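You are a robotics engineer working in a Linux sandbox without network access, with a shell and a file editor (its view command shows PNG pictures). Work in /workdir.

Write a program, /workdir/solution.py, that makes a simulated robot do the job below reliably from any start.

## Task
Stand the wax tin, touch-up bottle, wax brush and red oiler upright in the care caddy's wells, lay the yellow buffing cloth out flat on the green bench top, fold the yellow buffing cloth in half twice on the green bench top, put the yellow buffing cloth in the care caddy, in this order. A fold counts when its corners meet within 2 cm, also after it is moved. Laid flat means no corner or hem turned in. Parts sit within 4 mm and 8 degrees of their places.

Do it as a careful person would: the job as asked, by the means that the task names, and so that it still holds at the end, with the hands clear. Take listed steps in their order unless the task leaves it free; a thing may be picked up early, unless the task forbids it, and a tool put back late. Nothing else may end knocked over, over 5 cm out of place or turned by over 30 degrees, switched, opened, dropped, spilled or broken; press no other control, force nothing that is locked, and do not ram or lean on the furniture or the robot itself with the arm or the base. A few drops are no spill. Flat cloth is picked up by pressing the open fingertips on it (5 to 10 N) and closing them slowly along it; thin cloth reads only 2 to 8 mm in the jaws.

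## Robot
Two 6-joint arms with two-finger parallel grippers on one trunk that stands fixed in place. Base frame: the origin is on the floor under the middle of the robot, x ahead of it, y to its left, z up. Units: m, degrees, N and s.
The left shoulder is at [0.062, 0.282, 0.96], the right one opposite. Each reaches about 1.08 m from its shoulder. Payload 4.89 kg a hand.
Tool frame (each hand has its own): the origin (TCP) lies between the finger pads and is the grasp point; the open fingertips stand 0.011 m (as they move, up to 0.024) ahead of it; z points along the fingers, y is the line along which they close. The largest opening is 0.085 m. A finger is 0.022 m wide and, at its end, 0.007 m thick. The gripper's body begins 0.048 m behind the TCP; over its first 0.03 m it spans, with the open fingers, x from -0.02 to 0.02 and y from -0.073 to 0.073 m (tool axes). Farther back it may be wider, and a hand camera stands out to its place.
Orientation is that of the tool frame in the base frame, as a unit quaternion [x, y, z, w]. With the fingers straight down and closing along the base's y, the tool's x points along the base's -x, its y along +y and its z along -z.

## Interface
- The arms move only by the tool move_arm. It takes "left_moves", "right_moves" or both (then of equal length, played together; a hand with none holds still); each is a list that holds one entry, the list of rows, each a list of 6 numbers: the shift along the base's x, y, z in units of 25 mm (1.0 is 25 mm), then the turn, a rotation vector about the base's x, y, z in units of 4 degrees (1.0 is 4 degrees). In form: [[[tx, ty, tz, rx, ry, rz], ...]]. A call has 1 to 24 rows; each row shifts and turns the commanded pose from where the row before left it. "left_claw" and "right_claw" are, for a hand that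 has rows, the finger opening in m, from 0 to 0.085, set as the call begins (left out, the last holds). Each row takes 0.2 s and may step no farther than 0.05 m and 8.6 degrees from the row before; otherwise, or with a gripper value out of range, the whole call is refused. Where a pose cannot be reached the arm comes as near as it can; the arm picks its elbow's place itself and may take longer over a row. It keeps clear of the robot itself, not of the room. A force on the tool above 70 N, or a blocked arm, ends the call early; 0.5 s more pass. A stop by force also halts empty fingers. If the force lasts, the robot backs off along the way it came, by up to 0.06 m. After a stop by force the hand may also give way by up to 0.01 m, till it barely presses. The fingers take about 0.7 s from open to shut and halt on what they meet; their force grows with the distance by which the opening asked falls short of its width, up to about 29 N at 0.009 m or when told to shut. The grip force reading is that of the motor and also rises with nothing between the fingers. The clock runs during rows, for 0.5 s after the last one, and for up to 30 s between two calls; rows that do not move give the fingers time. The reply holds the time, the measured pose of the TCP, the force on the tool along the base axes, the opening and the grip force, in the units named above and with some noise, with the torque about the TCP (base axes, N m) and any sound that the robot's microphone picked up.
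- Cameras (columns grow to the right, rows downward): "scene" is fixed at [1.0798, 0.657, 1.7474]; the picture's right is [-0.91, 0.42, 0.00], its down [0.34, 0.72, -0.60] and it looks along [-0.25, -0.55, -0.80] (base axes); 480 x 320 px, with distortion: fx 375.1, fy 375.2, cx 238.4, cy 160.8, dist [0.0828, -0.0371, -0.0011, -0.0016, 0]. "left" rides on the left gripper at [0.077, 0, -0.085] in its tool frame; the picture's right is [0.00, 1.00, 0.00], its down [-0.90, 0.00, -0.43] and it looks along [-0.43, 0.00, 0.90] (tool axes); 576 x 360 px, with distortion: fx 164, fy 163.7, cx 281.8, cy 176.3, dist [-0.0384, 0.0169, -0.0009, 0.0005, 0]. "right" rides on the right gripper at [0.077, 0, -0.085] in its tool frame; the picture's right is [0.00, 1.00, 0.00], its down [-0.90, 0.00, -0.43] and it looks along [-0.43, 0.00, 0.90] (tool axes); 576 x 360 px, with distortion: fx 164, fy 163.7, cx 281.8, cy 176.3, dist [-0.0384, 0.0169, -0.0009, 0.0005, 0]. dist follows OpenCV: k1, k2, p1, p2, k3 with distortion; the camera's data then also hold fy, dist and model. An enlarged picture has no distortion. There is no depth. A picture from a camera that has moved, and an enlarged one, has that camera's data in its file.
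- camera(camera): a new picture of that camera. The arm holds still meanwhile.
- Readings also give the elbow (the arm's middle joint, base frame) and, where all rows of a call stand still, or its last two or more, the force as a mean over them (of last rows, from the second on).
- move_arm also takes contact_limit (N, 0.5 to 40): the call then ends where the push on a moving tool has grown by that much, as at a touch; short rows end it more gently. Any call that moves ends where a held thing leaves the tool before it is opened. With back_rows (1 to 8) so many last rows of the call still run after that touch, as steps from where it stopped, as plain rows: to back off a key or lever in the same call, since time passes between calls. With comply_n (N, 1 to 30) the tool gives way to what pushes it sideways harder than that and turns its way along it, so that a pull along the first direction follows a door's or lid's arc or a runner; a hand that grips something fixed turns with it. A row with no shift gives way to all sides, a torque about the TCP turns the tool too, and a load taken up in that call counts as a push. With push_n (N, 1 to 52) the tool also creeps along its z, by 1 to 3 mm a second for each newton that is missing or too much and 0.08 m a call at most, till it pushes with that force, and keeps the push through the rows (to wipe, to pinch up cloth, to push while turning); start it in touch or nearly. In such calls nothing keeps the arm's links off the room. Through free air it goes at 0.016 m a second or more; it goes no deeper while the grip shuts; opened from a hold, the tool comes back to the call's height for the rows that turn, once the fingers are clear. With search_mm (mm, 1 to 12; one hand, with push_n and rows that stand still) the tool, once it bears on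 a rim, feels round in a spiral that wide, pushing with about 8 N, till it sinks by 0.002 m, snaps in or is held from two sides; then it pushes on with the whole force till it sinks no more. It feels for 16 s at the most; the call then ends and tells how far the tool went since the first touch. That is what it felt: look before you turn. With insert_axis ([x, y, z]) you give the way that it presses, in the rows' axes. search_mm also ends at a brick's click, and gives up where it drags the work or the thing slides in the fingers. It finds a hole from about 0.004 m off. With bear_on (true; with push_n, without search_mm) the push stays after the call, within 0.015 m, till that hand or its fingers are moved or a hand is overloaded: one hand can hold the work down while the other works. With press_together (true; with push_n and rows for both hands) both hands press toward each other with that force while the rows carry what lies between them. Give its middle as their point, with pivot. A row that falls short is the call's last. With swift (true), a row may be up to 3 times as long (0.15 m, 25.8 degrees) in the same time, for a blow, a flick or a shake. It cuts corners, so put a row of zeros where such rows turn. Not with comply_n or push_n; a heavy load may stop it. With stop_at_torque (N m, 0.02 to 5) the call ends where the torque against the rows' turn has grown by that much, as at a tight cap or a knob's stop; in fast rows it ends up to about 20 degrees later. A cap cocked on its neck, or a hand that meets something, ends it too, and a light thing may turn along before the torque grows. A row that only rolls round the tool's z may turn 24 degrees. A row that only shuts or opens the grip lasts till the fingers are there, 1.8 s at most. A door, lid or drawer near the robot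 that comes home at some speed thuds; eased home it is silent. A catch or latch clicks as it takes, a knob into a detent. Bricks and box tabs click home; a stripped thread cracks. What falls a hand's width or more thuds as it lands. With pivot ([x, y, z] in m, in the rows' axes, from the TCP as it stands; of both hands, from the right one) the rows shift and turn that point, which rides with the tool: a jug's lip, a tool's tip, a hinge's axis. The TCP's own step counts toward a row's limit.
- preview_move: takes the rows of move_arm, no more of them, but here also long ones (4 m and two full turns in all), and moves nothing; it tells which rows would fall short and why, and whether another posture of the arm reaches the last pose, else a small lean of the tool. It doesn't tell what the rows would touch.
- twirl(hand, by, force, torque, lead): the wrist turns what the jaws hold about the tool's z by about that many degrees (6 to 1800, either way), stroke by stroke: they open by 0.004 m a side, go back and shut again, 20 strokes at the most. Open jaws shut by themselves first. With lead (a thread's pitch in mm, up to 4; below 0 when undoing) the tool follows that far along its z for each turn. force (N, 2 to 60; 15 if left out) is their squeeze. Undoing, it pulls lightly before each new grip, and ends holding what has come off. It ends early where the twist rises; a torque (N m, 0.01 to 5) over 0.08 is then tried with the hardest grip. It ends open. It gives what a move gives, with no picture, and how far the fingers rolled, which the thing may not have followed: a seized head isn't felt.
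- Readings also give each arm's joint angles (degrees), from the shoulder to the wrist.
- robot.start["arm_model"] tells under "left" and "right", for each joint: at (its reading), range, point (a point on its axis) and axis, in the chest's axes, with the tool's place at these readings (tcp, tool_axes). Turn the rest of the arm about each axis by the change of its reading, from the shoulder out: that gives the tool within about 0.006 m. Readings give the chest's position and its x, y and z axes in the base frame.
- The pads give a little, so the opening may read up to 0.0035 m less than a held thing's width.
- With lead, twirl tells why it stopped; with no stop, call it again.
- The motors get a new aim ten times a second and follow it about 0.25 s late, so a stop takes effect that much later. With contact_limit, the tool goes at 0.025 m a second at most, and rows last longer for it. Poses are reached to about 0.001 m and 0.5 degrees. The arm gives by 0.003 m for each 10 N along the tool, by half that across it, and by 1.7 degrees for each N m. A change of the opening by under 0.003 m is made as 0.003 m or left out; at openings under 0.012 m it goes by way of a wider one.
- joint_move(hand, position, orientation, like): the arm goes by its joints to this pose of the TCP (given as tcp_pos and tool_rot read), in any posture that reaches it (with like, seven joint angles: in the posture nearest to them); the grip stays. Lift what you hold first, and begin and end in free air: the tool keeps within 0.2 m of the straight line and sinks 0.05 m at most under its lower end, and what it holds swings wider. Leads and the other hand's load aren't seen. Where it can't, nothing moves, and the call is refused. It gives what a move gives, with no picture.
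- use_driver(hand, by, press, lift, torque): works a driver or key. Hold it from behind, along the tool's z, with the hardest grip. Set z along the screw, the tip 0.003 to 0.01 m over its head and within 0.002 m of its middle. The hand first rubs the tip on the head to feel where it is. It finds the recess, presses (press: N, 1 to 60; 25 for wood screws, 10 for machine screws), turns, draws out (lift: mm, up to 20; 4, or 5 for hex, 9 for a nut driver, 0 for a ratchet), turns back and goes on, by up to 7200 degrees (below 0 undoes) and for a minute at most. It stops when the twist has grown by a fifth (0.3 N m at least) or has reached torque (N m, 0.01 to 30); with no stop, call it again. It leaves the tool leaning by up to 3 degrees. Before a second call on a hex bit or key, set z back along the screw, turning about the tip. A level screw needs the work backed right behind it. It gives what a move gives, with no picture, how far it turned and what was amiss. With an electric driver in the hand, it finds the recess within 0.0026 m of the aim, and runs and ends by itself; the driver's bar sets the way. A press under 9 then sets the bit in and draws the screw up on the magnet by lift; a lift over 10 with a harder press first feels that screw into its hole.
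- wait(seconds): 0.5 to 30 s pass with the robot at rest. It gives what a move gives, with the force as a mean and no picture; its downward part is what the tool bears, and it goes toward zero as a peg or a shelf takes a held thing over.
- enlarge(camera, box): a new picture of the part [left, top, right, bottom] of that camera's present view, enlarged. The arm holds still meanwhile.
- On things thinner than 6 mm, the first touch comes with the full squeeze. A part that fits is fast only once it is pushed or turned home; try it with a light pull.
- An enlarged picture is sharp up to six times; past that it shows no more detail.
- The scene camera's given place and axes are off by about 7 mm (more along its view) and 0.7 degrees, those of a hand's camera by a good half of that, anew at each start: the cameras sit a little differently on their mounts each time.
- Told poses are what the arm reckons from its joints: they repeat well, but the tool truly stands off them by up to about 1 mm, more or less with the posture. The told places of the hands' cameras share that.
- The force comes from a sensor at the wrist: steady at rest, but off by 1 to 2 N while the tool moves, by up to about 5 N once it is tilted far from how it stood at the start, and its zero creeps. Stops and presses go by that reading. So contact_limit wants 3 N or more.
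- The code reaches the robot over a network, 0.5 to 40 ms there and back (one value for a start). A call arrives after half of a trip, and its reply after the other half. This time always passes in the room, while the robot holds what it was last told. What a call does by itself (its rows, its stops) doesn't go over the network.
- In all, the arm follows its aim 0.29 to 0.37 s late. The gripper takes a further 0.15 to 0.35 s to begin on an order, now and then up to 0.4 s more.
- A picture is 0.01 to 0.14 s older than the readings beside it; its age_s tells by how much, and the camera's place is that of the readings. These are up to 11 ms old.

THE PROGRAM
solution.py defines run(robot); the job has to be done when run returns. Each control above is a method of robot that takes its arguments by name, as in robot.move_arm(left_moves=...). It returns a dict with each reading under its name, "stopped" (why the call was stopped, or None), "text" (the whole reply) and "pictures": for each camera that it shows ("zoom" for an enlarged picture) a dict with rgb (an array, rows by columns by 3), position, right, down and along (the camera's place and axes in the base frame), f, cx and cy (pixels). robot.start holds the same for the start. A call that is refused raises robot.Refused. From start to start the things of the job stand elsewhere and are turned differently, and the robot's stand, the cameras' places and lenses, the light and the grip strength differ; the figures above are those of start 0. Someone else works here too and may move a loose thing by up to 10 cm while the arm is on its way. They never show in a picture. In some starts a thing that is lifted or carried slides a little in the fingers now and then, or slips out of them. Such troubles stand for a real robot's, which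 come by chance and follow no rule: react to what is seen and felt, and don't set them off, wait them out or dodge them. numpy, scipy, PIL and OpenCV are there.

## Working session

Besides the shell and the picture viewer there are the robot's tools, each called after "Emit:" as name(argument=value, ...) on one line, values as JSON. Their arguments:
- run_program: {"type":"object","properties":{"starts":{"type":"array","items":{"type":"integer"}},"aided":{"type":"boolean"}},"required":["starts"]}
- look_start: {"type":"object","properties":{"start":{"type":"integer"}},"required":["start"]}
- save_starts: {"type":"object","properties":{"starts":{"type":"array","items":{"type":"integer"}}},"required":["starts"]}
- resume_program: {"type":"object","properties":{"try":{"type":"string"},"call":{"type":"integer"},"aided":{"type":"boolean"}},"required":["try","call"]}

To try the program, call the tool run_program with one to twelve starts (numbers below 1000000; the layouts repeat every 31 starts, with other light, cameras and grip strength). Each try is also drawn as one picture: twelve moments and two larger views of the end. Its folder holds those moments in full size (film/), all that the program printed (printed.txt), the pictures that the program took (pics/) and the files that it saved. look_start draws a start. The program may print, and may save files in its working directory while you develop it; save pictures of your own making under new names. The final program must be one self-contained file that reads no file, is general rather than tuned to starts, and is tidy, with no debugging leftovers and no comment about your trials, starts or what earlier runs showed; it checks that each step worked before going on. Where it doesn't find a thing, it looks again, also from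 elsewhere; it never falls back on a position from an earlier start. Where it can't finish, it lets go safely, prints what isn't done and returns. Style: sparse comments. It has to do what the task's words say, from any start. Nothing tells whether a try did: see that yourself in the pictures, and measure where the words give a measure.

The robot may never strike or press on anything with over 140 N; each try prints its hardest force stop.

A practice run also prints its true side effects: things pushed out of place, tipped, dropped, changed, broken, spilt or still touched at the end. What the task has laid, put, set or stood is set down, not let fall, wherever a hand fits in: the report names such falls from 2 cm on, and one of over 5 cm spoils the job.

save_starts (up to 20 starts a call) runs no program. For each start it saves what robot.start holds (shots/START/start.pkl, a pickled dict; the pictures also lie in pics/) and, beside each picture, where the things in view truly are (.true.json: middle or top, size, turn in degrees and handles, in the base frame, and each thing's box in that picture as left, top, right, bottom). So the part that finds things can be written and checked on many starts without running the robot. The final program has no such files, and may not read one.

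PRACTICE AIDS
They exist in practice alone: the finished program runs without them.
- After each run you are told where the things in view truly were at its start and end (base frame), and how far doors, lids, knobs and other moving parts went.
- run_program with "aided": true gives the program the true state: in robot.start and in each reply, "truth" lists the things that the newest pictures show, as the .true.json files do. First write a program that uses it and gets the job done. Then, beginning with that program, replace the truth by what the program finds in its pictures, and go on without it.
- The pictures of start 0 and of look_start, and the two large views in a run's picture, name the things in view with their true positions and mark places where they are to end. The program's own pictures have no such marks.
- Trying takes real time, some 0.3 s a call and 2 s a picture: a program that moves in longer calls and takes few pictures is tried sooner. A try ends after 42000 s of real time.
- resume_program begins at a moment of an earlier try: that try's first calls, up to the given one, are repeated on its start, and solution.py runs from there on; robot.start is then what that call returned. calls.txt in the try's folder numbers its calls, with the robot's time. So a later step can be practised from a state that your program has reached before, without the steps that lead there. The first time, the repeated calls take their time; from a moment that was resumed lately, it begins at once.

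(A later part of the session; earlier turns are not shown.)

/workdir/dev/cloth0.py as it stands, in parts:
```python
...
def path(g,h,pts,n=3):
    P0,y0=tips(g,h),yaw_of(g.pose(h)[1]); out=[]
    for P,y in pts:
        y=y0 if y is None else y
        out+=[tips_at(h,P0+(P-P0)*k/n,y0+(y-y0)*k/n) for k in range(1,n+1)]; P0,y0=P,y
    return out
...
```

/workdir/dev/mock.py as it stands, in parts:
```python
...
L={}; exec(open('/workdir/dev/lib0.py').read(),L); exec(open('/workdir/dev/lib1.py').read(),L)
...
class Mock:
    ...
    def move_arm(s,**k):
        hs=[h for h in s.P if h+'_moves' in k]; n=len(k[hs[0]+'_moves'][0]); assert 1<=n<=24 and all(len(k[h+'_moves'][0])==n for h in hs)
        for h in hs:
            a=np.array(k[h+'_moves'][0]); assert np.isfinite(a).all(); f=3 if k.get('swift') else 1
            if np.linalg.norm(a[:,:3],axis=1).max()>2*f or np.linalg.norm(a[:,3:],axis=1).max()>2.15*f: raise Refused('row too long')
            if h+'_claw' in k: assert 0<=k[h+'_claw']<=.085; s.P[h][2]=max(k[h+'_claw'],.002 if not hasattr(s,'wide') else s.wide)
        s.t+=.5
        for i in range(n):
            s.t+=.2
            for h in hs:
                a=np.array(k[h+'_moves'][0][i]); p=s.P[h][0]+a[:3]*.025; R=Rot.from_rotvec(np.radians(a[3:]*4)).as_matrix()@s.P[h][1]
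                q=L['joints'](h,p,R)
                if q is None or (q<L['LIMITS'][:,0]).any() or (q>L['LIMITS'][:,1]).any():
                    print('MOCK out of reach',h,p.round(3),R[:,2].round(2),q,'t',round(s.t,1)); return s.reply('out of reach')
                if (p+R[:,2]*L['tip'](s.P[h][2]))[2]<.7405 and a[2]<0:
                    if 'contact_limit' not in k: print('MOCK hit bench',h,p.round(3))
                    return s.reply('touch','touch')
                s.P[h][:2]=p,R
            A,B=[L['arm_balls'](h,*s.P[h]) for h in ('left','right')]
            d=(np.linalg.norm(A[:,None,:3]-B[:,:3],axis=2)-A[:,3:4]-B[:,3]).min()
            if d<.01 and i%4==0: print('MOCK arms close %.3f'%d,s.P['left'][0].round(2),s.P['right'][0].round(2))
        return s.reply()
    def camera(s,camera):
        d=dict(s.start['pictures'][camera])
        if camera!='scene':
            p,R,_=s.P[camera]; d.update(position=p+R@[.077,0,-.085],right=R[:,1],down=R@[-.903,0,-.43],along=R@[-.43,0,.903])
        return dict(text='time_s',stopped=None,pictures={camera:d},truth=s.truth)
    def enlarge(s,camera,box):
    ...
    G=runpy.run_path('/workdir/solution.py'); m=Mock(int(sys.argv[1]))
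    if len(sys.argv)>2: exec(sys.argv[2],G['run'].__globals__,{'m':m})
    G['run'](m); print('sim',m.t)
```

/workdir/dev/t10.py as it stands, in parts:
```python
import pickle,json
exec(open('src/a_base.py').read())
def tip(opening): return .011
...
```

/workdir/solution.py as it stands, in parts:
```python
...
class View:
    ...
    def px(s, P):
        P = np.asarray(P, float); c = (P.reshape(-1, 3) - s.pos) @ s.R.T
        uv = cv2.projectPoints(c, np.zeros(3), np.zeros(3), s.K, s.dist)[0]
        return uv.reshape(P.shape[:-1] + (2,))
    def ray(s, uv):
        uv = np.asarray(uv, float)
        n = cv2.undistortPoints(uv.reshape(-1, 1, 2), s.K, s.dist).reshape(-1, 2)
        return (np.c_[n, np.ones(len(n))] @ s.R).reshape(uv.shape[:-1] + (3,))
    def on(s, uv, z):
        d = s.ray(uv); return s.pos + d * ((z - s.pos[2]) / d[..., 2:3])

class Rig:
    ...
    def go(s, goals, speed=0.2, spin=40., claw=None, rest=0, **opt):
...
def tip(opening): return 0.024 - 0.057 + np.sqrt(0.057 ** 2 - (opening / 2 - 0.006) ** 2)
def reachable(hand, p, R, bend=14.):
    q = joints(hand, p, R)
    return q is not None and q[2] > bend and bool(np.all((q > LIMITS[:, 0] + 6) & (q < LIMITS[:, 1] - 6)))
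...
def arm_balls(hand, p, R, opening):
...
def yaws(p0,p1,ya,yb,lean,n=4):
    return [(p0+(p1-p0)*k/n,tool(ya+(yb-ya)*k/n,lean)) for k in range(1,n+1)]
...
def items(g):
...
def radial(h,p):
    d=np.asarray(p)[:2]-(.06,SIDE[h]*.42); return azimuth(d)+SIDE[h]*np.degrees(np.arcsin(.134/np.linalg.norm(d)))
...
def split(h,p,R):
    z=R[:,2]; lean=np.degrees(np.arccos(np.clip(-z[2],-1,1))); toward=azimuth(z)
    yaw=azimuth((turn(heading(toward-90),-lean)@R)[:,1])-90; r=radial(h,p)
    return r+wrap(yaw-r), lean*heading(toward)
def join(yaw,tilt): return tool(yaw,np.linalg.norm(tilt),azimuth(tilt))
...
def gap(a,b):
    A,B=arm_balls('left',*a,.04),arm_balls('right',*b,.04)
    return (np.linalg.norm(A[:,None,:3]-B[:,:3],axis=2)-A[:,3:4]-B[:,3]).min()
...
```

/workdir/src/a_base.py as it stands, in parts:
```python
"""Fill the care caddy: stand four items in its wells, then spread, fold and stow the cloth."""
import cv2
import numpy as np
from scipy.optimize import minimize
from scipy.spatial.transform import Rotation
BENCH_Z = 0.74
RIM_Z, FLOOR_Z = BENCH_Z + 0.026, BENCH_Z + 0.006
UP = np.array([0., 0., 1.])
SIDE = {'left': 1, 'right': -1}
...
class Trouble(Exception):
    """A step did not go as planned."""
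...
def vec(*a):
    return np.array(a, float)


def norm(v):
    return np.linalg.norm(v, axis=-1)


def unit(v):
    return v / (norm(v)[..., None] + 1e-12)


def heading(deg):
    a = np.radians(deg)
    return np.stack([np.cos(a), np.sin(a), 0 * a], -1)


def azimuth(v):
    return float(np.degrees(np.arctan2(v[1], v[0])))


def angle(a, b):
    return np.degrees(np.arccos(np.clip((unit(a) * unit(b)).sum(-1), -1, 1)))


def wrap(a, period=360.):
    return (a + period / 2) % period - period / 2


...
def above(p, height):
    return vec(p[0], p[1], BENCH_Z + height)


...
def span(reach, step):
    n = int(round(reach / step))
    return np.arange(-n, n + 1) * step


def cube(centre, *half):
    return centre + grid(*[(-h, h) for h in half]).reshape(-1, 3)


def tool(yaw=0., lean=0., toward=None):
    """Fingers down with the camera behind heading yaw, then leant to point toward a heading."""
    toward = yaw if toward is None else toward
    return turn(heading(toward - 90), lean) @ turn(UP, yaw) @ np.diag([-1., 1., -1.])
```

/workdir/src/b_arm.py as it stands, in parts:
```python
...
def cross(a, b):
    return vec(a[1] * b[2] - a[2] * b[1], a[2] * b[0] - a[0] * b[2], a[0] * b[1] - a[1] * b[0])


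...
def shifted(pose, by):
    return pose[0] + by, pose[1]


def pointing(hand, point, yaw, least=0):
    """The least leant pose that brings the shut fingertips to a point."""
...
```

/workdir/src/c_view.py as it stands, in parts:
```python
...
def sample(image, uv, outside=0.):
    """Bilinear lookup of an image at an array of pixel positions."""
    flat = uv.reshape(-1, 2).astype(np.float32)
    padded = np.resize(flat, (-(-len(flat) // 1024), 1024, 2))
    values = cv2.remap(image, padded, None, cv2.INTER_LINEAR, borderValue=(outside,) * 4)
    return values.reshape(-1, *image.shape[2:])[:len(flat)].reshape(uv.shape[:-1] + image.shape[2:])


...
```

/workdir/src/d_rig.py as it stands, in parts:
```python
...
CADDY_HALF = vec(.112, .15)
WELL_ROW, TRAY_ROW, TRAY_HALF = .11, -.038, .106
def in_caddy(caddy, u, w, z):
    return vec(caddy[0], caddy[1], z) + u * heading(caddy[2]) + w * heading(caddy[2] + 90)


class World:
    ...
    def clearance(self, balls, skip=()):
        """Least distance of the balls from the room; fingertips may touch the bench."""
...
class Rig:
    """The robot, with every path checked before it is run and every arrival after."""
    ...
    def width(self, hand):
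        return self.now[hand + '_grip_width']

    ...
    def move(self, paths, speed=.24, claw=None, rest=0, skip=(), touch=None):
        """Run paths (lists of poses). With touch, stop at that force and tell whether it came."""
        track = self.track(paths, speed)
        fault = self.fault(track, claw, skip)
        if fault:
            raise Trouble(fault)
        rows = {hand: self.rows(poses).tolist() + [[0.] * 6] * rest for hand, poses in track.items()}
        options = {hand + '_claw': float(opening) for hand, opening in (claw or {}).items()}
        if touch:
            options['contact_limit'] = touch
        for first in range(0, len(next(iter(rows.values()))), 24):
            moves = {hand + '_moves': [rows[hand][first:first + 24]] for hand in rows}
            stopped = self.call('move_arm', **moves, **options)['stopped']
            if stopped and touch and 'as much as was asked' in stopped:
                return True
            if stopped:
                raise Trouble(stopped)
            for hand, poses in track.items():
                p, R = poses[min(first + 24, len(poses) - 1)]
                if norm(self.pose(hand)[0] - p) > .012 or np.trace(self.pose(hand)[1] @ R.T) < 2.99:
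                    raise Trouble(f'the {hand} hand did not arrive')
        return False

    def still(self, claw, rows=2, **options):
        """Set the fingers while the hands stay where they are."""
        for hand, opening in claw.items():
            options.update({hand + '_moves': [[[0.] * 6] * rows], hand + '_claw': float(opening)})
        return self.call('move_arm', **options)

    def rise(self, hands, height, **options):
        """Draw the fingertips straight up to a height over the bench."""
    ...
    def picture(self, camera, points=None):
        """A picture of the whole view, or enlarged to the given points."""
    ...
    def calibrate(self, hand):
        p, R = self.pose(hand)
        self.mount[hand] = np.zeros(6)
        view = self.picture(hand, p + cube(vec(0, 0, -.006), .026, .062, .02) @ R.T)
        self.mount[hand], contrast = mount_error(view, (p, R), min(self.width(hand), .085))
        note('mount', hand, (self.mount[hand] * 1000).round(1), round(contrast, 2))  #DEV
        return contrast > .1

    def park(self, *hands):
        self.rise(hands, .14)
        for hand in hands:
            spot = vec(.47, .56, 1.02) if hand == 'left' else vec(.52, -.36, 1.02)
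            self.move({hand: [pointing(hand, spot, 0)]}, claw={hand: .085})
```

```bash
cd /workdir && python3 - <<'E'
s=open('src/d_rig.py').read()
s=s.replace("if stopped and touch and 'as much as was asked' in stopped:","if stopped and touch and 'left the tool' not in stopped and 'passed its limit' not in stopped:")
open('src/d_rig.py','w').write(s)
s=open('src/a_base.py').read()
s=s.replace("import cv2\nimport numpy as np\n","from collections import namedtuple\n\nimport cv2\nimport numpy as np\nfrom scipy.ndimage import gaussian_filter1d, minimum_filter1d\n")
open('src/a_base.py','w').write(s)
E
cat > src/g_clothsee.py <<'E'


# ---------------------------------------------------------------- seeing the cloth

CLOTH = 0.30
Corner = namedtuple('Corner', 'point inward angle flaw')


def tints(view):
    """Log ratios of red and of blue to green."""
    logs = view.logs()
    return logs[..., 0] - logs[..., 1], logs[..., 2] - logs[..., 1]


def yellow_contour(view):
    red, blue = tints(view)
    mask = cv2.morphologyEx(((red > 0) & (blue < -.43)).astype(np.uint8), cv2.MORPH_CLOSE, np.ones((3, 3), np.uint8))
    contours = cv2.findContours(mask, cv2.RETR_EXTERNAL, cv2.CHAIN_APPROX_NONE)[0]
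    contour = max(contours, key=cv2.contourArea, default=None)
    if contour is None or cv2.contourArea(contour) < 150:
        raise Trouble('the cloth is not in view')
    return contour[:, 0].astype(float)


def outline(view, height=.002):
    """The cloth's outline on the bench, anticlockwise, a point every millimetre."""
    P = view.on(yellow_contour(view), BENCH_Z + height)
    P = gaussian_filter1d(P, 1., axis=0, mode='wrap')
    if cv2.contourArea(P[:, :2].astype(np.float32), True) < 0:
        P = P[::-1]
    P = np.vstack([P, P[:1]])
    along = np.r_[0, np.cumsum(norm(np.diff(P, axis=0)))]
    return np.stack([np.interp(np.arange(0, along[-1], .001), along, P[:, i]) for i in range(3)], -1)


def area(P):
    return cv2.contourArea(P[:, :2].astype(np.float32))


def fit_line(points):
    """Middle, direction (first point to last) and scatter."""
    middle = points.mean(0)
    _, spread, axes = np.linalg.svd(points - middle, full_matrices=False)
    return middle, axes[0] * np.sign(axes[0] @ (points[-1] - points[0])), spread[1] / np.sqrt(len(points))


def meet(p, d, q, e):
    return p + d * cross(q - p, e)[2] / (cross(d, e)[2] + 1e-9)


def corners_of(view, P):
    """Pointed places of an outline, those most like a flat corner of the cloth first."""
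    ahead, behind = np.roll(P, -16, 0) - P, np.roll(P, 16, 0) - P
    bend = np.where(np.cross(ahead, behind)[:, 2] > 0, angle(ahead, behind), 180)
    red, grey = tints(view)[0], view.logs().mean(2)
    found = []
    for i in np.flatnonzero((bend == minimum_filter1d(bend, 25, mode='wrap')) & (bend < 145)):
        (p, d, rough_a), (q, e, rough_b) = [fit_line(P[(i + s * np.arange(5, 30)) % len(P)]) for s in (1, -1)]
        opening, inward = angle(d, e), unit(unit(p - P[i]) + unit(q - P[i]))
        near = P[(i + np.arange(-8, 9)) % len(P)]
        point = near[np.argmin(near @ inward)]
        around = point + .01 * heading(azimuth(-inward) + span(90, 30))
        if (sample(red, view.px(around)) < -.06).mean() < .8:
            continue
        inside = point + np.vstack([r * heading(azimuth(inward) + span(30, 10)) for r in (.012, .02, .028, .036)])
        blunt = min(norm(near - meet(p, d, q, e)).min(), .02)
        flaw = (max(blunt - .0015, 0) / .002 + max(rough_a + rough_b - .0005, 0) / .001 + max(opening - 97, 0) / 12
                + max(78 - opening, 0) / 20 + sample(grey, view.px(inside)).std() / .12)
        found.append(Corner(point, inward, opening, flaw))
    return sorted(found, key=lambda c: c.flaw)


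def quadrangle(P):
    """The four corners, anticlockwise, of the straight sides that fit an outline best."""
    a = np.argmax(norm(P - P.mean(0)))
    P = np.roll(P, -a, 0)
    c = np.argmax(norm(P - P[0]))
    offset = np.cross(P[c] - P[0], P - P[0])[:, 2]
    ends = [0, np.argmin(offset), c, np.argmax(offset), len(P)]
    if min(np.diff(ends)) < 40:
        return None
    lines = [fit_line(P[i + (j - i) // 8:j - (j - i) // 8])[:2] for i, j in zip(ends, ends[1:])]
    return np.array([meet(*lines[i - 1], *lines[i]) for i in range(4)])


def sides(Q):
    return norm(np.roll(Q, -1, 0) - Q)


def unevenness(P):
    """How far an outline is from that of the cloth lying flat; up to 1 is flat."""
    Q = quadrangle(P)
    if Q is None:
        return 99.
    blunt = max(norm(P - corner).min() for corner in Q)
    skew = abs(norm(Q[0] - Q[2]) - norm(Q[1] - Q[3]))
    note('   shape', (sides(Q) * 1000).round(), 'blunt %.0f skew %.0f area %.3f' % (blunt * 1000, skew * 1000, area(P) / .09))  #DEV
    return max(blunt / .009, (CLOTH - sides(Q).min()) / .014, skew / .035, (1 - area(P) / CLOTH ** 2) / .05)
E
cat > src/h_cloth.py <<'E'


# ---------------------------------------------------------------- handling the cloth

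JAW, BITE, HELD = .03, .010, .015


def work_middle(world):
    """Where the cloth is to lie flat: at the front of the bench, left of the caddy."""
    caddy = max(in_caddy(world.caddy, u, w, 0)[1] for u, w in cube(vec(0, 0), *CADDY_HALF))
    return above((world.front + .185, min(max(caddy + .26, .11), world.left - .17)), 0)


def holds(rig, hand):
    return .0008 < rig.width(hand) < .02


def need_hold(rig, *hands):
    for hand in hands:
        if not holds(rig, hand):
            raise Trouble(f'the cloth is not in the {hand} hand')


def survey(rig, spot, half=.24):
    """Look down on the cloth with the left hand; gives the picture and the outline."""
    rig.rise(['left'], .12)
    for _ in range(3):
        eye = above((min(spot[0] + .02, .95), np.clip(spot[1], 0, .5)), .26)
        rig.move({'left': [pointing('left', eye, 0)]}, claw={'left': .085})
        view = rig.picture('left', cube(spot, half, half, 0))
        try:
            P = outline(view)
            uv = view.px(P)
            if uv.min() > 2 and np.all(uv.max(0) < view.size - 3):
                break
        except Trouble:
            pass
        P = outline(rig.picture('left'))
        spot, half = (P.min(0) + P.max(0)) / 2, half + .04
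    else:
        raise Trouble('the cloth is not wholly in view')
    show_cloth(rig, view, P)  #DEV
    return view, P


def pinch_poses(rig, hand, point, inward, yaw, jaw=JAW, bite=BITE, lean=0):
    """Fingertips on the bench astride a corner, closing along its bisector; best choices first."""
    options = []
    for skew in (0, -15, 15, -30, 30):
        for facing in azimuth(inward) + skew + vec(90, -90):
            facing = radial(hand, point) + wrap(facing - radial(hand, point))
            toward = facing + 180 * (abs(facing - radial(hand, point)) > 90)
            for tilt in range(lean, 42, 3):
                R = tool(facing, tilt, toward)
                pose = above(point + bite * inward, .011 * np.sin(np.radians(tilt))) - tip(jaw) * R[:, 2], R
                if reachable(hand, pose, 20) and reachable(hand, shifted(pose, .09 * UP), 10):
                    if rig.world.clearance(arm_balls(hand, pose, jaw)) > .003:
                        options.append((abs(skew) / 15 + tilt / 15 + abs(facing - yaw) / 60, pose))
                    break
    if not options:
        raise Trouble(f'the {hand} hand cannot get at the corner at {point.round(2)}')
    return [pose for _, pose in sorted(options, key=lambda option: option[0])]


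def closer_look(rig, hand, corner, within=.035):
    view = rig.picture(hand, cube(corner.point, .06, .06, 0))
    near = [c for c in corners_of(view, outline(view)) if norm(c.point - corner.point) < within]
    if not near:
        raise Trouble('the corner is not where it was')
    corner = min(near, key=lambda c: c.flaw + norm(c.point - corner.point) / .015)
    show_corner(rig, hand, view, corner)  #DEV
    return corner


def press_and_close(rig, hand, pose, jaw):
    rig.move({hand: [shifted(pose, .04 * UP), shifted(pose, .008 * UP)]}, speed=.15, claw={hand: jaw})
    rig.move({hand: [shifted(pose, -.005 * UP)]}, touch=4)
    rig.still({hand: jaw}, 1, push_n=7)
    rig.still({hand: 0}, 3, push_n=7)
    note('   pinch', hand, rig.width(hand), 'lean %.0f' % angle(pose[1][:, 2], -UP), 'z %.4f' % rig.tips(hand)[2])  #DEV
    return holds(rig, hand)


def pinch(rig, hand, corner, yaw):
    """Take a corner, with a larger bite after each miss; gives the corner as it was last seen."""
    for jaw, bite in ((JAW, BITE), (.04, .014), (.055, .022)):
        rig.rise([hand], .085)
        pose = pinch_poses(rig, hand, corner.point, corner.inward, yaw, jaw, bite)[0]
        rig.move({hand: [shifted(pose, .09 * UP)]}, claw={hand: .06})
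        corner = closer_look(rig, hand, corner)
        pose = pinch_poses(rig, hand, corner.point, corner.inward, rig.yaw(hand), jaw, bite)[0]
        if press_and_close(rig, hand, pose, jaw):
            return corner
        rig.still({hand: jaw})
    raise Trouble('the corner will not be pinched')


def let_go(rig, *hands, jaw=JAW):
    rig.still({hand: jaw for hand in hands}, 4)
    rig.rise(hands, .09, speed=.15)


def carry(rig, stops, speed=.2):
    """Lead the holding hands through stops: for each hand a list of (fingertip point, yaw)."""
    rig.move({hand: [pointing(hand, *stop) for stop in path] for hand, path in stops.items()}, speed)
    need_hold(rig, *stops)


def stretch(rig, middle, yaws, most):
    """Hold the cloth up between the hands and draw it taut; gives the span."""
    start = min(norm(rig.tips('left') - rig.tips('right')), most - .08)
    rig.rise(SIDE, .08)
    carry(rig, {hand: [(middle + vec(0, s * start / 2, 0), yaws[hand])] for hand, s in SIDE.items()})
    rig.move({hand: [pointing(hand, middle + vec(0, s * most / 2, 0), yaws[hand])] for hand, s in SIDE.items()}, touch=3)
    need_hold(rig, *SIDE)
    length = norm(rig.tips('left') - rig.tips('right'))
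    note('   taut %.3f' % length)  #DEV
    show_cloth(rig)  #DEV
    return length


def hanging_length(rig):
    """How far the cloth hangs below the left hand, seen from the right one."""
    top = rig.tips('left')
    view = rig.picture('right')
    rays = view.ray(yellow_contour(view))
    level = unit((top - view.pos) * (1, 1, 0))
    ahead = rays @ level
    heights = view.pos[2] + rays[:, 2] * ((top - view.pos) @ level) / np.maximum(ahead, .1)
    return float(np.clip(top[2] - heights.min(), .15, .46))


def draw_out(rig, corner):
    """Hang the cloth from the left hand, trail it on the bench and take its end with the right."""
    x, y, _ = work_middle(rig.world) - (.05, .14, 0)
    pinch(rig, 'left', corner, 0)
    yaw = 0 if abs(rig.yaw('left')) < 100 else 150 * np.sign(rig.yaw('left'))
    rig.rise(['left'], .12)
    watch = above((rig.world.front - .02, y - .27), .24)
    toward = azimuth(vec(x, y) - watch[:2])
    rig.move({'left': [pointing('left', above((x, y), .48), 0)], 'right': [(watch, tool(toward, 65))]}, rest=2)
    need_hold(rig, 'left')
    length = hanging_length(rig)
    note('   hangs %.3f' % length)  #DEV
    show_cloth(rig)  #DEV
    stops = [(0, length + .01), (.08, length - .05), (.22, length - .1), (.3, max(length - .22, .06))]
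    carry(rig, {'left': [(above((x, y + dy), height), 0) for dy, height in stops]}, .16)
    end = above((x, y + .06), 0)
    rig.move({'right': [pointing('right', above(end + (.03, -.02, 0), .16), 0)]}, claw={'right': .085})
    view = rig.picture('right', cube(end, .13, .13, 0))
    tips = [c for c in corners_of(view, outline(view)) if norm(c.point - end) < .16]
    if not tips:
        raise Trouble('the end of the cloth is not to be seen')
    pinch(rig, 'right', min(tips, key=lambda c: c.point[1] / .012 + c.flaw), 0)


def lay_across(rig, length):
    """Draw the taut cloth down toward the robot; gives the middle of the line it was held along."""
    world, y = rig.world, work_middle(rig.world)[1]
    across = min(length, 2 * (world.left + .02 - y))
    line = vec(np.sqrt(length ** 2 - across ** 2), across, 0)
    end = above((world.front + .045 + line[0] / 2, y), .008)
    trail = unit(cross(line, UP))
    carry(rig, {hand: [(end + s * line / 2 + back * trail + height * UP, azimuth(line) - 90)
                       for back, height in ((.26, .23), (0, 0))] for hand, s in SIDE.items()}, .14)
    return end + .23 * trail


def lay_flat(rig):
    """With a hem taut between the hands, trail the cloth away from the robot and let it go."""
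    middle = work_middle(rig.world)
    length = stretch(rig, middle + (-.13, 0, .33), {'left': -90, 'right': 90}, .34)
    half = min(length - .006, CLOTH - HELD) / 2
    stops = ((-.16, .32, 90), (-.03, .22, 70), (.15, .004, 45))
    carry(rig, {hand: [(middle + (x, s * half, height), -s * yaw) for x, height, yaw in stops]
                for hand, s in SIDE.items()}, .15)
    let_go(rig, *SIDE)


def open_from_corner(rig, corner):
    """From one corner to the opposite one, to a triangle, to a hem, to the cloth lying open."""
    draw_out(rig, corner)
    length = stretch(rig, work_middle(rig.world) + (.03, 0, .26), {'left': 0, 'right': 0}, .46)
    apex = lay_across(rig, length - .012)
    let_go(rig, 'left')
    if length < .37:
        return let_go(rig, 'right')
    rig.move({'left': [pointing('left', above(apex + (.02, 0, 0), .17), 0)]}, claw={'left': .085})
    view = rig.picture('left', cube(apex, .14, .14, 0))
    show_cloth(rig)  #DEV
    tips = [c for c in corners_of(view, outline(view)) if norm(c.point - apex) < .11]
    if not tips:
        return let_go(rig, 'right')
    pinch(rig, 'left', min(tips, key=lambda c: c.flaw + norm(c.point - apex) / .04), -90)
    lay_flat(rig)


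def hem_pairs(rig, corners):
    """Pairs of corners (left hand's, right hand's) that may end one hem, likeliest first."""
    pairs = []
    for a in corners:
        for b in corners:
            line = a.point - b.point
            if .17 < norm(line) < CLOTH + .02 and -20 < azimuth(line) < 140:
                try:
                    grips = [arm_balls(hand, pinch_poses(rig, hand, c.point, c.inward, -s * 90)[0], .06)
                             for (hand, s), c in zip(SIDE.items(), (a, b))]
                except Trouble:
                    continue
                if gap(*grips) > .03:
                    square = abs(angle(a.inward, -line) - 45) + abs(angle(b.inward, line) - 45)
                    pairs.append((a.flaw + b.flaw + abs(CLOTH - norm(line)) / .04 + square / 40, a, b))
    return sorted(pairs, key=lambda pair: pair[0])


def give_up_hold(rig):
    """Lower whatever the hands still hold onto the bench, let it go and draw back."""
    middle = work_middle(rig.world)
    hands = [hand for hand in SIDE if holds(rig, hand)]
    empty = [hand for hand in SIDE if hand not in hands]
    if empty:
        rig.still({hand: .06 for hand in empty})
        rig.park(*empty)
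    high = [hand for hand in hands if rig.tips(hand)[2] > BENCH_Z + .03]
    if high:
        rig.move({hand: [pointing(hand, middle + (-.06, SIDE[hand] * .1, height), rig.yaw(hand))
                         for height in (rig.tips(hand)[2] - BENCH_Z, .025)] for hand in hands}, .15)
    if hands:
        let_go(rig, *hands, jaw=.05)
        rig.park(*hands)


def spread(rig, rounds=4):
    """Work the cloth until it lies flat; gives its corners."""
    for _ in range(rounds):
        try:
            rig.park('right')
            view, P = survey(rig, work_middle(rig.world))
            if unevenness(P) <= 1:
                return quadrangle(P)
            corners = corners_of(view, P)
            pairs = hem_pairs(rig, corners)
            note('ROUND', _, 'area %.2f' % (area(P) / .09), 'flaws', [round(c.flaw, 1) for c in corners[:5]], 'pairs', [round(p[0], 1) for p in pairs[:3]], 'call', rig.n)  #DEV
            if pairs and pairs[0][0] < 6 and area(P) > .4 * CLOTH ** 2:
                pinch(rig, 'left', pairs[0][1], -90)
                pinch(rig, 'right', pairs[0][2], 90)
                lay_flat(rig)
            elif corners:
                open_from_corner(rig, corners[0])
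        except Trouble as trouble:
            note('TROUBLE', trouble)  #DEV
            give_up_hold(rig)
    rig.park('right'); view, P = survey(rig, work_middle(rig.world))  #DEV
    if unevenness(P) <= 1: return quadrangle(P)  #DEV
    raise Trouble('the cloth does not lie flat')
E
cat > dev/devlib.py <<'E'


import time
_T0=time.time()
def note(*a):
    with open('log.txt','a') as f: f.write(' '.join(map(str,a))+'\n')
Rig.n=0; Rig.truth=None
def trace(rig,control,r):
    rig.n+=1
    if r.get('truth'): rig.truth=r['truth']
    extra=[l for l in r['text'].split('\n') if not l.startswith(('time_s','left_','right_','chest','left joints','right joints','taken','stops so far')) and 'times; it has' not in l and 'as much as was asked' not in l]
    if extra: note('   !',rig.n,control,' | '.join(extra)[:260])
def true(rig,name,key='centre'):
    return next((t for t in rig.truth or [] if name in t['name'] and key in t),None)
_K=[0]
def keep(view,marks=(),line=None,tag=''):
    im=view.rgb[...,::-1].copy()
    if line is not None: cv2.polylines(im,[view.px(line).round().astype(np.int32)],True,(255,0,255),1)
    for c in marks:
        a,b=view.px(np.array([c.point,c.point+.02*c.inward])).round().astype(int); cv2.line(im,tuple(a),tuple(b),(255,0,0),1,cv2.LINE_AA); cv2.putText(im,'%.1f'%c.flaw,tuple(a+(4,-4)),0,.5,(255,255,255),1,cv2.LINE_AA)
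    _K[0]+=1; cv2.imwrite('v%02d_%s.jpg'%(_K[0],tag),im)
def show_cloth(rig,view=None,P=None):
    if view is not None: keep(view,corners_of(view,P)[:5],None,'survey')
    elif rig.truth: rig.picture('scene')
    t=true(rig,'cloth')
    if t: note('   cloth',[[round(1000*x) for x in (c[0],c[1],c[2]-.74)] for c in t['own_corners']],t['lies_open'],'top',round(1000*(t['top_z']-.74)),'t=%.0f/%.0f'%(rig.now['time_s'],time.time()-_T0))
def show_corner(rig,hand,view,c):
    keep(view,[c],None,hand); t=true(rig,'cloth'); s=''
    if t:
        C=np.array(t['own_corners']); k=np.argmin(norm(C-c.point)); s='true %d off %s'%(k,((C[k]-c.point)*1000).round())
    note('   corner',hand,c.point[:2].round(3),'az %.0f angle %.0f flaw %.1f'%(azimuth(c.inward),c.angle,c.flaw),s)
def true_world(rig):
    rig.picture('scene'); W=rig.world; b=true(rig,'bench','top')['top']; c=true(rig,'caddy')
    W.front,W.back,W.right,W.left=b[0]-.315,b[0]+.315,b[1]-.51,b[1]+.51; W.caddy=vec(*c['centre'][:2],c['yaw'])
    for n,r,h,u in (('tin',.028,.041,-.0747),('bottle',.018,.086,-.0075),('brush',.013,.083,.0451),('oiler',.011,.084,.0911)):
        W.posts[n]=[(*in_caddy(W.caddy,u,WELL_ROW,0)[:2],r,FLOOR_Z+h)]
E
cat > dev/build.sh <<'E'
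#!/bin/bash
# build.sh MAIN : dev build of solution.py
cd /workdir
cat src/[a-y]_*.py dev/devlib.py $@ dev/guard2.py > solution.py && python3 -c "import solution"
E
cat > dev/guard2.py <<'E'

_run=run
def run(robot):
    try: _run(robot)
    except Exception:
        import traceback; note('CRASH',traceback.format_exc())
    note('real %.0f'%(time.time()-_T0))
E
python3 - <<'E'
old=''.join(open('/workdir/dev/%s.py'%f).read() for f in ('lib0r','lib1','aided_items'))
open('/workdir/dev/olditems.py','w').write('\n\n_OLD=%r\ndef old_items(robot):\n    G={}; exec(_OLD,G); G["print"]=lambda *a:0; g=G["Rig"](robot); G["items"](g); return g\n'%old)
E
cat > dev/x1.py <<'E'

def start(robot):
    rig=Rig(robot)
    for h in SIDE: rig.calibrate(h)
    g=old_items(robot); rig.now=g.now; rig.n+=g.n; true_world(rig); note('ITEMS DONE',rig.n,work_middle(rig.world))
    return rig
def run(robot):
    rig=start(robot)
    Q=spread(rig,3); note('FLAT',rig.n,Q.round(3).tolist())
E
bash dev/build.sh dev/olditems.py dev/x1.py && sed -i "s/dict(text='time_s',stopped=None,pictures/dict(text='time_s',stopped=None,pictures/" dev/mock.py && grep -n "def camera" -A6 dev/mock.py | head -3
```

```text
41:    def camera(s,camera):
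42-        d=dict(s.start['pictures'][camera])
43-        if camera!='scene':
```

```bash
cd /workdir && python3 - <<'E'
s=open('dev/mock.py').read()
s=s.replace("""        return dict(text='time_s',stopped=None,pictures={camera:d},truth=s.truth)""","""            if hasattr(s,'poly'):
                import cv2,inspect
                names=[f.function for f in inspect.stack(0)]
                if 'calibrate' not in names:
                    v=L['View'](d); im=np.full_like(d['rgb'],(70,92,78)); poly=s.poly(names)
                    P=np.vstack([np.linspace(a,b,20) for a,b in zip(poly,np.roll(poly,-1,0))])
                    cv2.fillPoly(im,[(v.px(P)*16).astype(np.int32)],(190,155,50),cv2.LINE_AA,4); d['rgb']=im
        return dict(text='time_s',stopped=None,pictures={camera:d},truth=s.truth)""")
s=s.replace("if len(sys.argv)>2: exec(sys.argv[2],G['run'].__globals__,{'m':m})","if len(sys.argv)>2: G['run'].__globals__['m']=m; exec(open(sys.argv[2]).read() if os.path.exists(sys.argv[2]) else sys.argv[2],G['run'].__globals__)")
open('dev/mock.py','w').write(s)
E
cat > dev/mk1.py <<'E'
def start(robot):
    global RIG
    rig=RIG=Rig(robot); true_world(rig); rig.park('left'); note('ITEMS DONE',rig.n,work_middle(rig.world)); return rig
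_S={'n':0}
def _poly(names):
    M=work_middle(RIG.world)+UP*.002; f=lambda *p:np.array([M+(x,y,0) for x,y in p])
    if 'survey' in names: _S['n']+=1; _S['p']=[f((.1,.18),(.05,.1),(.06,-.05),(.13,-.05),(.15,.12)),f((.15,.14),(-.15,.14),(-.15,-.14),(.1,-.14),(.15,-.09)),f((.15,.15),(-.15,.15),(-.15,-.15),(.15,-.15))][min(_S['n']-1,2)]
    elif 'hanging_length' in names: T=RIG.tips('left'); return np.array([T,T+(-.04,.04,-.3),T+(0,0,-.44),T+(.04,-.04,-.3)])
    elif names[2]=='picture' and names[3]=='draw_out' or names[1]=='picture' and names[2]=='draw_out' or 'draw_out' in names[:5] and 'pinch' not in names: _S['p']=f((-.05,-.08),(0,-.03),(0,.1),(-.1,.1),(-.1,-.03))
    elif 'open_from_corner' in names and 'pinch' not in names: _S['p']=f((.1,0),(-.13,.21),(-.13,-.21))
    return _S['p']
m.poly=_poly
E
for s in 3 13 2 16; do python3 dev/mock.py $s /workdir/dev/mk1.py; grep -v "cloth \[" /tmp/mock/log.txt | cut -c1-160 | grep -vE "corner (l|r)|pinch (l|r)|shape" | head -30; done
```

```text
sim 2.0999999999999996
CRASH Traceback (most recent call last):
  File "/workdir/solution.py", line 887, in run
    try: _run(robot)
         ~~~~^^^^^^^
  File "/workdir/solution.py", line 882, in run
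    rig=start(robot)
  File "<string>", line 3, in start
  File "/workdir/solution.py", line 588, in work_middle
    caddy = max(in_caddy(world.caddy, u, w, 0)[1] for u, w in cube(vec(0, 0), *CADDY_HALF))
                                                              ~~~~^^^^^^^^^^^^^^^^^^^^^^^^
  File "/workdir/solution.py", line 70, in cube
                    ~~~~~~~~~~~~~~~~~~~~~~~~~~~~~~~~~~~~~~^^^^^^^

real 0
sim 2.0999999999999996
CRASH Traceback (most recent call last):
  File "/workdir/solution.py", line 887, in run
    try: _run(robot)
         ~~~~^^^^^^^
  File "/workdir/solution.py", line 882, in run
    rig=start(robot)
  File "<string>", line 3, in start
  File "/workdir/solution.py", line 588, in work_middle
    caddy = max(in_caddy(world.caddy, u, w, 0)[1] for u, w in cube(vec(0, 0), *CADDY_HALF))
                                                              ~~~~^^^^^^^^^^^^^^^^^^^^^^^^
  File "/workdir/solution.py", line 70, in cube
                    ~~~~~~~~~~~~~~~~~~~~~~~~~~~~~~~~~~~~~~^^^^^^^

real 0
sim 1.8999999999999997
CRASH Traceback (most recent call last):
  File "/workdir/solution.py", line 887, in run
    try: _run(robot)
         ~~~~^^^^^^^
  File "/workdir/solution.py", line 882, in run
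    rig=start(robot)
  File "<string>", line 3, in start
  File "/workdir/solution.py", line 588, in work_middle
    caddy = max(in_caddy(world.caddy, u, w, 0)[1] for u, w in cube(vec(0, 0), *CADDY_HALF))
                                                              ~~~~^^^^^^^^^^^^^^^^^^^^^^^^
  File "/workdir/solution.py", line 70, in cube
                    ~~~~~~~~~~~~~~~~~~~~~~~~~~~~~~~~~~~~~~^^^^^^^

real 0
sim 2.3
CRASH Traceback (most recent call last):
  File "/workdir/solution.py", line 887, in run
    try: _run(robot)
         ~~~~^^^^^^^
  File "/workdir/solution.py", line 882, in run
    rig=start(robot)
  File "<string>", line 3, in start
  File "/workdir/solution.py", line 588, in work_middle
    caddy = max(in_caddy(world.caddy, u, w, 0)[1] for u, w in cube(vec(0, 0), *CADDY_HALF))
                                                              ~~~~^^^^^^^^^^^^^^^^^^^^^^^^
  File "/workdir/solution.py", line 70, in cube
                    ~~~~~~~~~~~~~~~~~~~~~~~~~~~~~~~~~~~~~~^^^^^^^

real 0
```

```bash
cd /workdir && sed -i 's/for h in half\]).reshape(-1, 3)/for h in half]).reshape(-1, len(half))/' src/a_base.py && bash dev/build.sh dev/olditems.py dev/x1.py
cat > dev/sm.sh <<'E'
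#!/bin/bash
# sm.sh HOOK STARTS...: smoke test
cd /workdir; h=$1; shift
for s in $@; do echo "== $s $(python3 dev/mock.py $s /workdir/dev/$h | tail -3)"; grep -E "TROUBLE|FLAT|ROUND|DONE|!" /tmp/mock/log.txt | cut -c1-130 | head -12; if grep -q CRASH /tmp/mock/log.txt; then tail -9 /tmp/mock/log.txt | cut -c1-200; break; fi; done
E
bash dev/sm.sh mk1.py 3 13 2 16
```

```text
== 3 sim 93.70000000000056
ITEMS DONE 2 [0.79       0.19711337 0.74      ]
ROUND 0 area 0.19 flaws [np.float64(0.1), np.float64(0.3), np.float64(1.1), np.float64(2.9)] pairs [np.float64(4.2), np.float64(4.
   ! 9 move_arm touch
   ! 22 move_arm touch
   ! 38 move_arm touch
ROUND 1 area 0.93 flaws [np.float32(0.0), np.float64(0.1), np.float64(0.2), np.float64(3.1), np.float64(3.2)] pairs [np.float64(0.
   ! 56 move_arm touch
   ! 62 move_arm touch
FLAT 76 [[0.941, 0.046, 0.742], [0.941, 0.348, 0.742], [0.64, 0.348, 0.742], [0.64, 0.046, 0.742]]
== 13 sim 77.40000000000039
ITEMS DONE 2 [0.79  0.215 0.74 ]
ROUND 0 area 0.19 flaws [np.float64(0.1), np.float64(0.3), np.float64(1.1), np.float64(2.9)] pairs [np.float64(4.2), np.float64(4.
   ! 9 move_arm touch
   ! 22 move_arm touch
ROUND 1 area 0.93 flaws [np.float32(0.0), np.float64(0.1), np.float64(0.2), np.float64(3.1), np.float64(3.2)] pairs [np.float64(0.
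   ! 45 move_arm touch
   ! 51 move_arm touch
FLAT 65 [[0.941, 0.063, 0.742], [0.941, 0.366, 0.742], [0.64, 0.366, 0.742], [0.64, 0.064, 0.742]]
== 2 sim 56.60000000000019
ITEMS DONE 2 [0.84       0.12844733 0.74      ]
ROUND 0 area 0.19 flaws [np.float64(0.3), np.float64(1.2), np.float64(1.5), np.float64(3.5)] pairs [np.float64(4.6), np.float64(5.
   ! 9 move_arm touch
TROUBLE the right arm would touch something at [ 0.61 -0.3   0.99]
ROUND 1 area 0.93 flaws [np.float32(0.0), np.float64(0.0), np.float64(0.3), np.float64(2.8), np.float64(3.2)] pairs [np.float64(0.
   ! 26 move_arm touch
   ! 32 move_arm touch
FLAT 46 [[0.991, -0.023, 0.742], [0.99, 0.28, 0.742], [0.689, 0.279, 0.742], [0.69, -0.022, 0.742]]
== 16 sim 91.50000000000053
ITEMS DONE 2 [0.79 0.11 0.74]
ROUND 0 area 0.19 flaws [np.float64(0.1), np.float64(0.3), np.float64(1.1), np.float64(2.9)] pairs [np.float64(4.2), np.float64(4.
   ! 9 move_arm touch
   ! 22 move_arm touch
   ! 38 move_arm touch
ROUND 1 area 0.93 flaws [np.float32(0.0), np.float64(0.1), np.float64(0.2), np.float64(3.1), np.float64(3.2)] pairs [np.float64(0.
   ! 56 move_arm touch
   ! 62 move_arm touch
FLAT 76 [[0.941, -0.041, 0.742], [0.941, 0.261, 0.742], [0.641, 0.261, 0.742], [0.64, -0.041, 0.742]]/workdir/dev/mock.py:51: RuntimeWarning: invalid value encountered in cast
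  cv2.fillPoly(im,[(v.px(P)*16).astype(np.int32)],(190,155,50),cv2.LINE_AA,4); d['rgb']=im
```

```bash
cd /workdir && sed -i 's/watch = above((rig.world.front - .02, y - .27), .24)/watch = above((x - .22, y - .16), .24)/; /yaw = 0 if abs(rig.yaw/d' src/h_cloth.py && sed -i 's/\[round(c.flaw, 1) for/[round(float(c.flaw), 1) for/; s/\[round(p\[0\], 1) for/[round(float(p[0]), 1) for/' src/h_cloth.py && sed -i "s/return s.reply('touch','touch')/return s.reply('as much as was asked','touch')/" dev/mock.py && bash dev/build.sh dev/olditems.py dev/x1.py && bash dev/sm.sh mk1.py 2 9 7 11 24 28 2>&1 | grep -E "==|TROUBLE|Error"
cat > dev/lg.sh <<'E'
#!/bin/bash
# lg.sh RUN PATTERN WIDTH
for d in /workdir/runs/$1_*; do echo == ${d##*_}; grep -E "$2" $d/log.txt | sed -E 's/, /,/g' | cut -c1-${3:-150}; done
E
```

```text
== 2 sim 91.70000000000053
== 9 sim 76.20000000000037
== 7 sim 90.50000000000051
== 11 sim 90.90000000000052
== 24 sim 76.60000000000038
== 28 sim 76.10000000000038
```

Emit:
run_program(starts=[33,40,47,55,38,42], aided=true)

```text
start 33: the program ran to its end; ended at 286 s after 183 calls; force stops 0; side effects: none; picture: runs/012_start33/film.png
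truly, at the start (base frame, m): care caddy middle [0.898, -0.289, 0.753], turned -176.0 degrees; small wax tin middle [0.77, 0.172, 0.76], turned -16.0 degrees; touch-up bottle middle [0.805, 0.313, 0.783], turned 62.0 degrees; wax brush middle [0.696, 0.331, 0.782], turned 71.0 degrees; red oiler middle [0.745, 0.038, 0.782], turned -161.0 degrees; yellow buffing cloth middle [0.931, 0.253, 0.764], its own corners [[0.882, 0.244, 0.741], [0.97, 0.16, 0.741], [0.882, 0.232, 0.783], [0.891, 0.342, 0.741]], 15% lying open; green bench top top [0.97, -0.075, 0.74], turned -90.0 degrees; care caddy top [0.895, -0.251, 0.746], turned -176.0 degrees; model drawer middle [0.754, 0.595, 0.765], turned -93.0 degrees; bed slat middle [0.94, 0.538, 0.753], turned -90.0 degrees; bed slat middle [0.94, 0.579, 0.753], turned -90.0 degrees; model drawer middle [0.754, 0.725, 0.765], turned -88.0 degrees; bed slat middle [0.94, 0.62, 0.753], turned -90.0 degrees; slat rest middle [0.94, 0.64, 0.745], turned -90.0 degrees
truly, at the end (base frame, m): care caddy middle [0.898, -0.289, 0.753], turned -176.0 degrees; small wax tin middle [0.98, -0.394, 0.766], turned -46.0 degrees; touch-up bottle middle [0.913, -0.398, 0.789], turned 62.0 degrees; wax brush middle [0.86, -0.402, 0.788], turned 31.0 degrees; red oiler middle [0.814, -0.405, 0.788], turned -161.0 degrees; yellow buffing cloth middle [0.778, 0.196, 0.742], its own corners [[0.991, 0.319, 0.741], [0.673, 0.29, 0.741], [0.675, -0.027, 0.741], [0.679, 0.29, 0.756]], 51% lying open; green bench top top [0.97, -0.075, 0.74], turned -90.0 degrees; care caddy top [0.895, -0.251, 0.746], turned -176.0 degrees

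start 40: the program ran to its end; ended at 371 s after 228 calls; force stops 0; side effects: none; picture: runs/012_start40/film.png
truly, at the start (base frame, m): care caddy middle [0.933, -0.214, 0.753], turned 37.0 degrees; small wax tin middle [0.722, 0.099, 0.76], turned 61.0 degrees; touch-up bottle middle [0.762, 0.314, 0.783], turned 17.0 degrees; wax brush middle [0.701, -0.064, 0.782], turned 42.0 degrees; red oiler middle [0.691, 0.215, 0.782], turned 10.0 degrees; yellow buffing cloth middle [0.894, 0.185, 0.764], its own corners [[0.834, 0.174, 0.741], [0.879, 0.088, 0.741], [0.845, 0.163, 0.775], [0.898, 0.312, 0.741]], 18% lying open; green bench top top [0.92, -0.125, 0.74], turned -90.0 degrees; care caddy top [0.956, -0.244, 0.746], turned 37.0 degrees; model drawer middle [0.704, 0.546, 0.765], turned -93.0 degrees; bed slat middle [0.89, 0.488, 0.753], turned -90.0 degrees; bed slat middle [0.89, 0.529, 0.753], turned -90.0 degrees; model drawer middle [0.704, 0.675, 0.765], turned -88.0 degrees
truly, at the end (base frame, m): care caddy middle [0.933, -0.213, 0.753], turned 37.0 degrees; small wax tin middle [0.747, 0.017, 0.761], turned 45.0 degrees; touch-up bottle middle [0.861, -0.13, 0.789], turned 7.0 degrees; wax brush middle [0.902, -0.098, 0.788], turned 43.0 degrees; red oiler middle [0.94, -0.07, 0.788], turned 10.0 degrees; yellow buffing cloth middle [0.814, 0.239, 0.742], its own corners [[0.632, 0.1, 0.741], [0.717, 0.401, 0.751], [0.977, 0.383, 0.741], [0.96, 0.061, 0.743]], 90% lying open; green bench top top [0.92, -0.125, 0.74], turned -90.0 degrees; care caddy top [0.956, -0.244, 0.746], turned 37.0 degrees; bed slat middle [0.89, 0.488, 0.753], turned -90.0 degrees; bed slat middle [0.89, 0.529, 0.753], turned -90.0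 degrees; model drawer middle [0.704, 0.546, 0.765], turned -93.0 degrees

start 47: the program ran to its end; ended at 292 s after 175 calls; force stops 0; side effects: none; picture: runs/012_start47/film.png
truly, at the start (base frame, m): care caddy middle [0.932, -0.419, 0.753], turned 113.0 degrees; small wax tin middle [0.698, -0.165, 0.76], turned -55.0 degrees; touch-up bottle middle [0.742, 0.36, 0.783], turned 56.0 degrees; wax brush middle [0.643, 0.26, 0.782], turned -170.0 degrees; red oiler middle [0.755, 0.22, 0.782], turned -10.0 degrees; yellow buffing cloth middle [0.889, 0.203, 0.766], its own corners [[0.824, 0.195, 0.741], [0.891, 0.103, 0.741], [0.843, 0.183, 0.771], [0.859, 0.303, 0.741]], 16% lying open; green bench top top [0.92, -0.125, 0.74], turned -90.0 degrees; care caddy top [0.967, -0.404, 0.746], turned 113.0 degrees
truly, at the end (base frame, m): care caddy middle [0.932, -0.419, 0.753], turned 113.0 degrees; small wax tin middle [0.861, -0.532, 0.766], turned -123.0 degrees; touch-up bottle middle [0.834, -0.469, 0.789], turned 57.0 degrees; wax brush middle [0.813, -0.421, 0.788], turned -167.0 degrees; red oiler middle [0.795, -0.377, 0.788], turned -90.0 degrees; yellow buffing cloth middle [0.731, 0.222, 0.754], its own corners [[0.669, 0.145, 0.744], [0.717, 0.189, 0.77], [0.672, 0.178, 0.741], [0.606, 0.303, 0.745]], 26% lying open; green bench top top [0.92, -0.125, 0.74], turned -90.0 degrees; care caddy top [0.967, -0.404, 0.746], turned 113.0 degrees

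start 55: the program ran to its end; ended at 270 s after 161 calls; force stops 0; side effects: none; picture: runs/012_start55/film.png
truly, at the start (base frame, m): care caddy middle [0.913, -0.2, 0.753], turned -165.0 degrees; small wax tin middle [0.665, 0.113, 0.76], turned 129.0 degrees; touch-up bottle middle [0.67, 0.25, 0.783], turned 52.0 degrees; wax brush middle [0.766, 0.138, 0.782], turned 97.0 degrees; red oiler middle [0.797, 0.246, 0.782], turned -83.0 degrees; yellow buffing cloth middle [0.939, 0.159, 0.767], its own corners [[0.893, 0.172, 0.741], [0.944, 0.061, 0.745], [0.885, 0.148, 0.765], [0.928, 0.244, 0.741]], 15% lying open; green bench top top [0.92, -0.125, 0.74], turned -90.0 degrees; care caddy top [0.904, -0.163, 0.746], turned -165.0 degrees
truly, at the end (base frame, m): care caddy middle [0.91, -0.201, 0.753], turned -166.0 degrees; small wax tin middle [1.011, -0.288, 0.766], turned 109.0 degrees; touch-up bottle middle [0.946, -0.305, 0.789], turned 22.0 degrees; wax brush middle [0.892, -0.317, 0.788], turned 98.0 degrees; red oiler middle [0.848, -0.33, 0.788], turned -122.0 degrees; yellow buffing cloth middle [0.7, 0.2, 0.746], its own corners [[0.713, 0.178, 0.741], [0.641, 0.325, 0.757], [0.865, 0.243, 0.741], [0.677, -0.001, 0.741]], 61% lying open; green bench top top [0.92, -0.125, 0.74], turned -90.0 degrees; care caddy top [0.901, -0.164, 0.746], turned -166.0 degrees; bed slat middle [0.89, 0.488, 0.753], turned -90.0 degrees; bed slat middle [0.89, 0.529, 0.753], turned -90.0 degrees; model drawer middle [0.704, 0.545, 0.765], turned -93.0 degrees

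start 38: the program ran to its end; ended at 243 s after 144 calls; force stops 0; side effects: none; picture: runs/012_start38/film.png
truly, at the start (base frame, m): care caddy middle [0.901, -0.366, 0.753], turned -139.0 degrees; small wax tin middle [0.737, -0.128, 0.76], turned 108.0 degrees; touch-up bottle middle [0.808, -0.036, 0.783], turned -115.0 degrees; wax brush middle [0.718, 0.319, 0.782], turned -100.0 degrees; red oiler middle [0.718, -0.021, 0.782], turned 44.0 degrees; yellow buffing cloth middle [0.918, 0.23, 0.762], its own corners [[0.866, 0.207, 0.741], [0.964, 0.135, 0.741], [0.895, 0.173, 0.775], [0.867, 0.287, 0.741]], 17% lying open; green bench top top [0.92, -0.125, 0.74], turned -90.0 degrees; care caddy top [0.876, -0.338, 0.746], turned -139.0 degrees
truly, at the end (base frame, m): care caddy middle [0.901, -0.366, 0.753], turned -139.0 degrees; small wax tin middle [1.03, -0.399, 0.766], turned 98.0 degrees; touch-up bottle middle [0.979, -0.443, 0.789], turned -115.0 degrees; wax brush middle [0.94, -0.478, 0.788], turned -140.0 degrees; red oiler middle [0.905, -0.508, 0.788], turned 44.0 degrees; yellow buffing cloth middle [0.739, 0.234, 0.755], its own corners [[0.824, 0.154, 0.741], [0.809, 0.286, 0.741], [0.671, 0.162, 0.748], [0.734, 0.295, 0.754]], 24% lying open; green bench top top [0.92, -0.125, 0.74], turned -90.0 degrees; care caddy top [0.876, -0.338, 0.746], turned -139.0 degrees

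start 42: the program ran to its end; ended at 260 s after 167 calls; force stops 0; side effects: none; picture: runs/012_start42/film.png
truly, at the start (base frame, m): care caddy middle [0.868, -0.242, 0.753], turned 89.0 degrees; small wax tin middle [0.826, -0.013, 0.76], turned -117.0 degrees; touch-up bottle middle [0.738, 0.192, 0.783], turned 128.0 degrees; wax brush middle [0.691, -0.019, 0.782], turned -140.0 degrees; red oiler middle [0.652, 0.28, 0.782], turned -151.0 degrees; yellow buffing cloth middle [0.895, 0.303, 0.762], its own corners [[0.836, 0.298, 0.741], [0.887, 0.195, 0.741], [0.844, 0.275, 0.769], [0.878, 0.447, 0.741]], 17% lying open; green bench top top [0.92, -0.075, 0.74], turned -90.0 degrees; care caddy top [0.906, -0.242, 0.746], turned 89.0 degrees; model drawer middle [0.704, 0.595, 0.765], turned -93.0 degrees; bed slat middle [0.89, 0.538, 0.753], turned -90.0 degrees; bed slat middle [0.89, 0.579, 0.753], turned -90.0 degrees; bed slat middle [0.89, 0.62, 0.753], turned -90.0 degrees
truly, at the end (base frame, m): care caddy middle [0.868, -0.242, 0.753], turned 89.0 degrees; small wax tin middle [0.757, -0.314, 0.766], turned -128.0 degrees; touch-up bottle middle [0.758, -0.248, 0.789], turned 157.0 degrees; wax brush middle [0.759, -0.196, 0.788], turned -140.0 degrees; red oiler middle [0.76, -0.15, 0.788], turned -124.0 degrees; yellow buffing cloth middle [0.715, 0.138, 0.744], its own corners [[0.642, -0.007, 0.741], [0.864, 0.18, 0.741], [0.673, 0.331, 0.756], [0.822, 0.087, 0.741]], 48% lying open; green bench top top [0.92, -0.075, 0.74], turned -90.0 degrees; care caddy top [0.906, -0.242, 0.746], turned 89.0 degrees
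```

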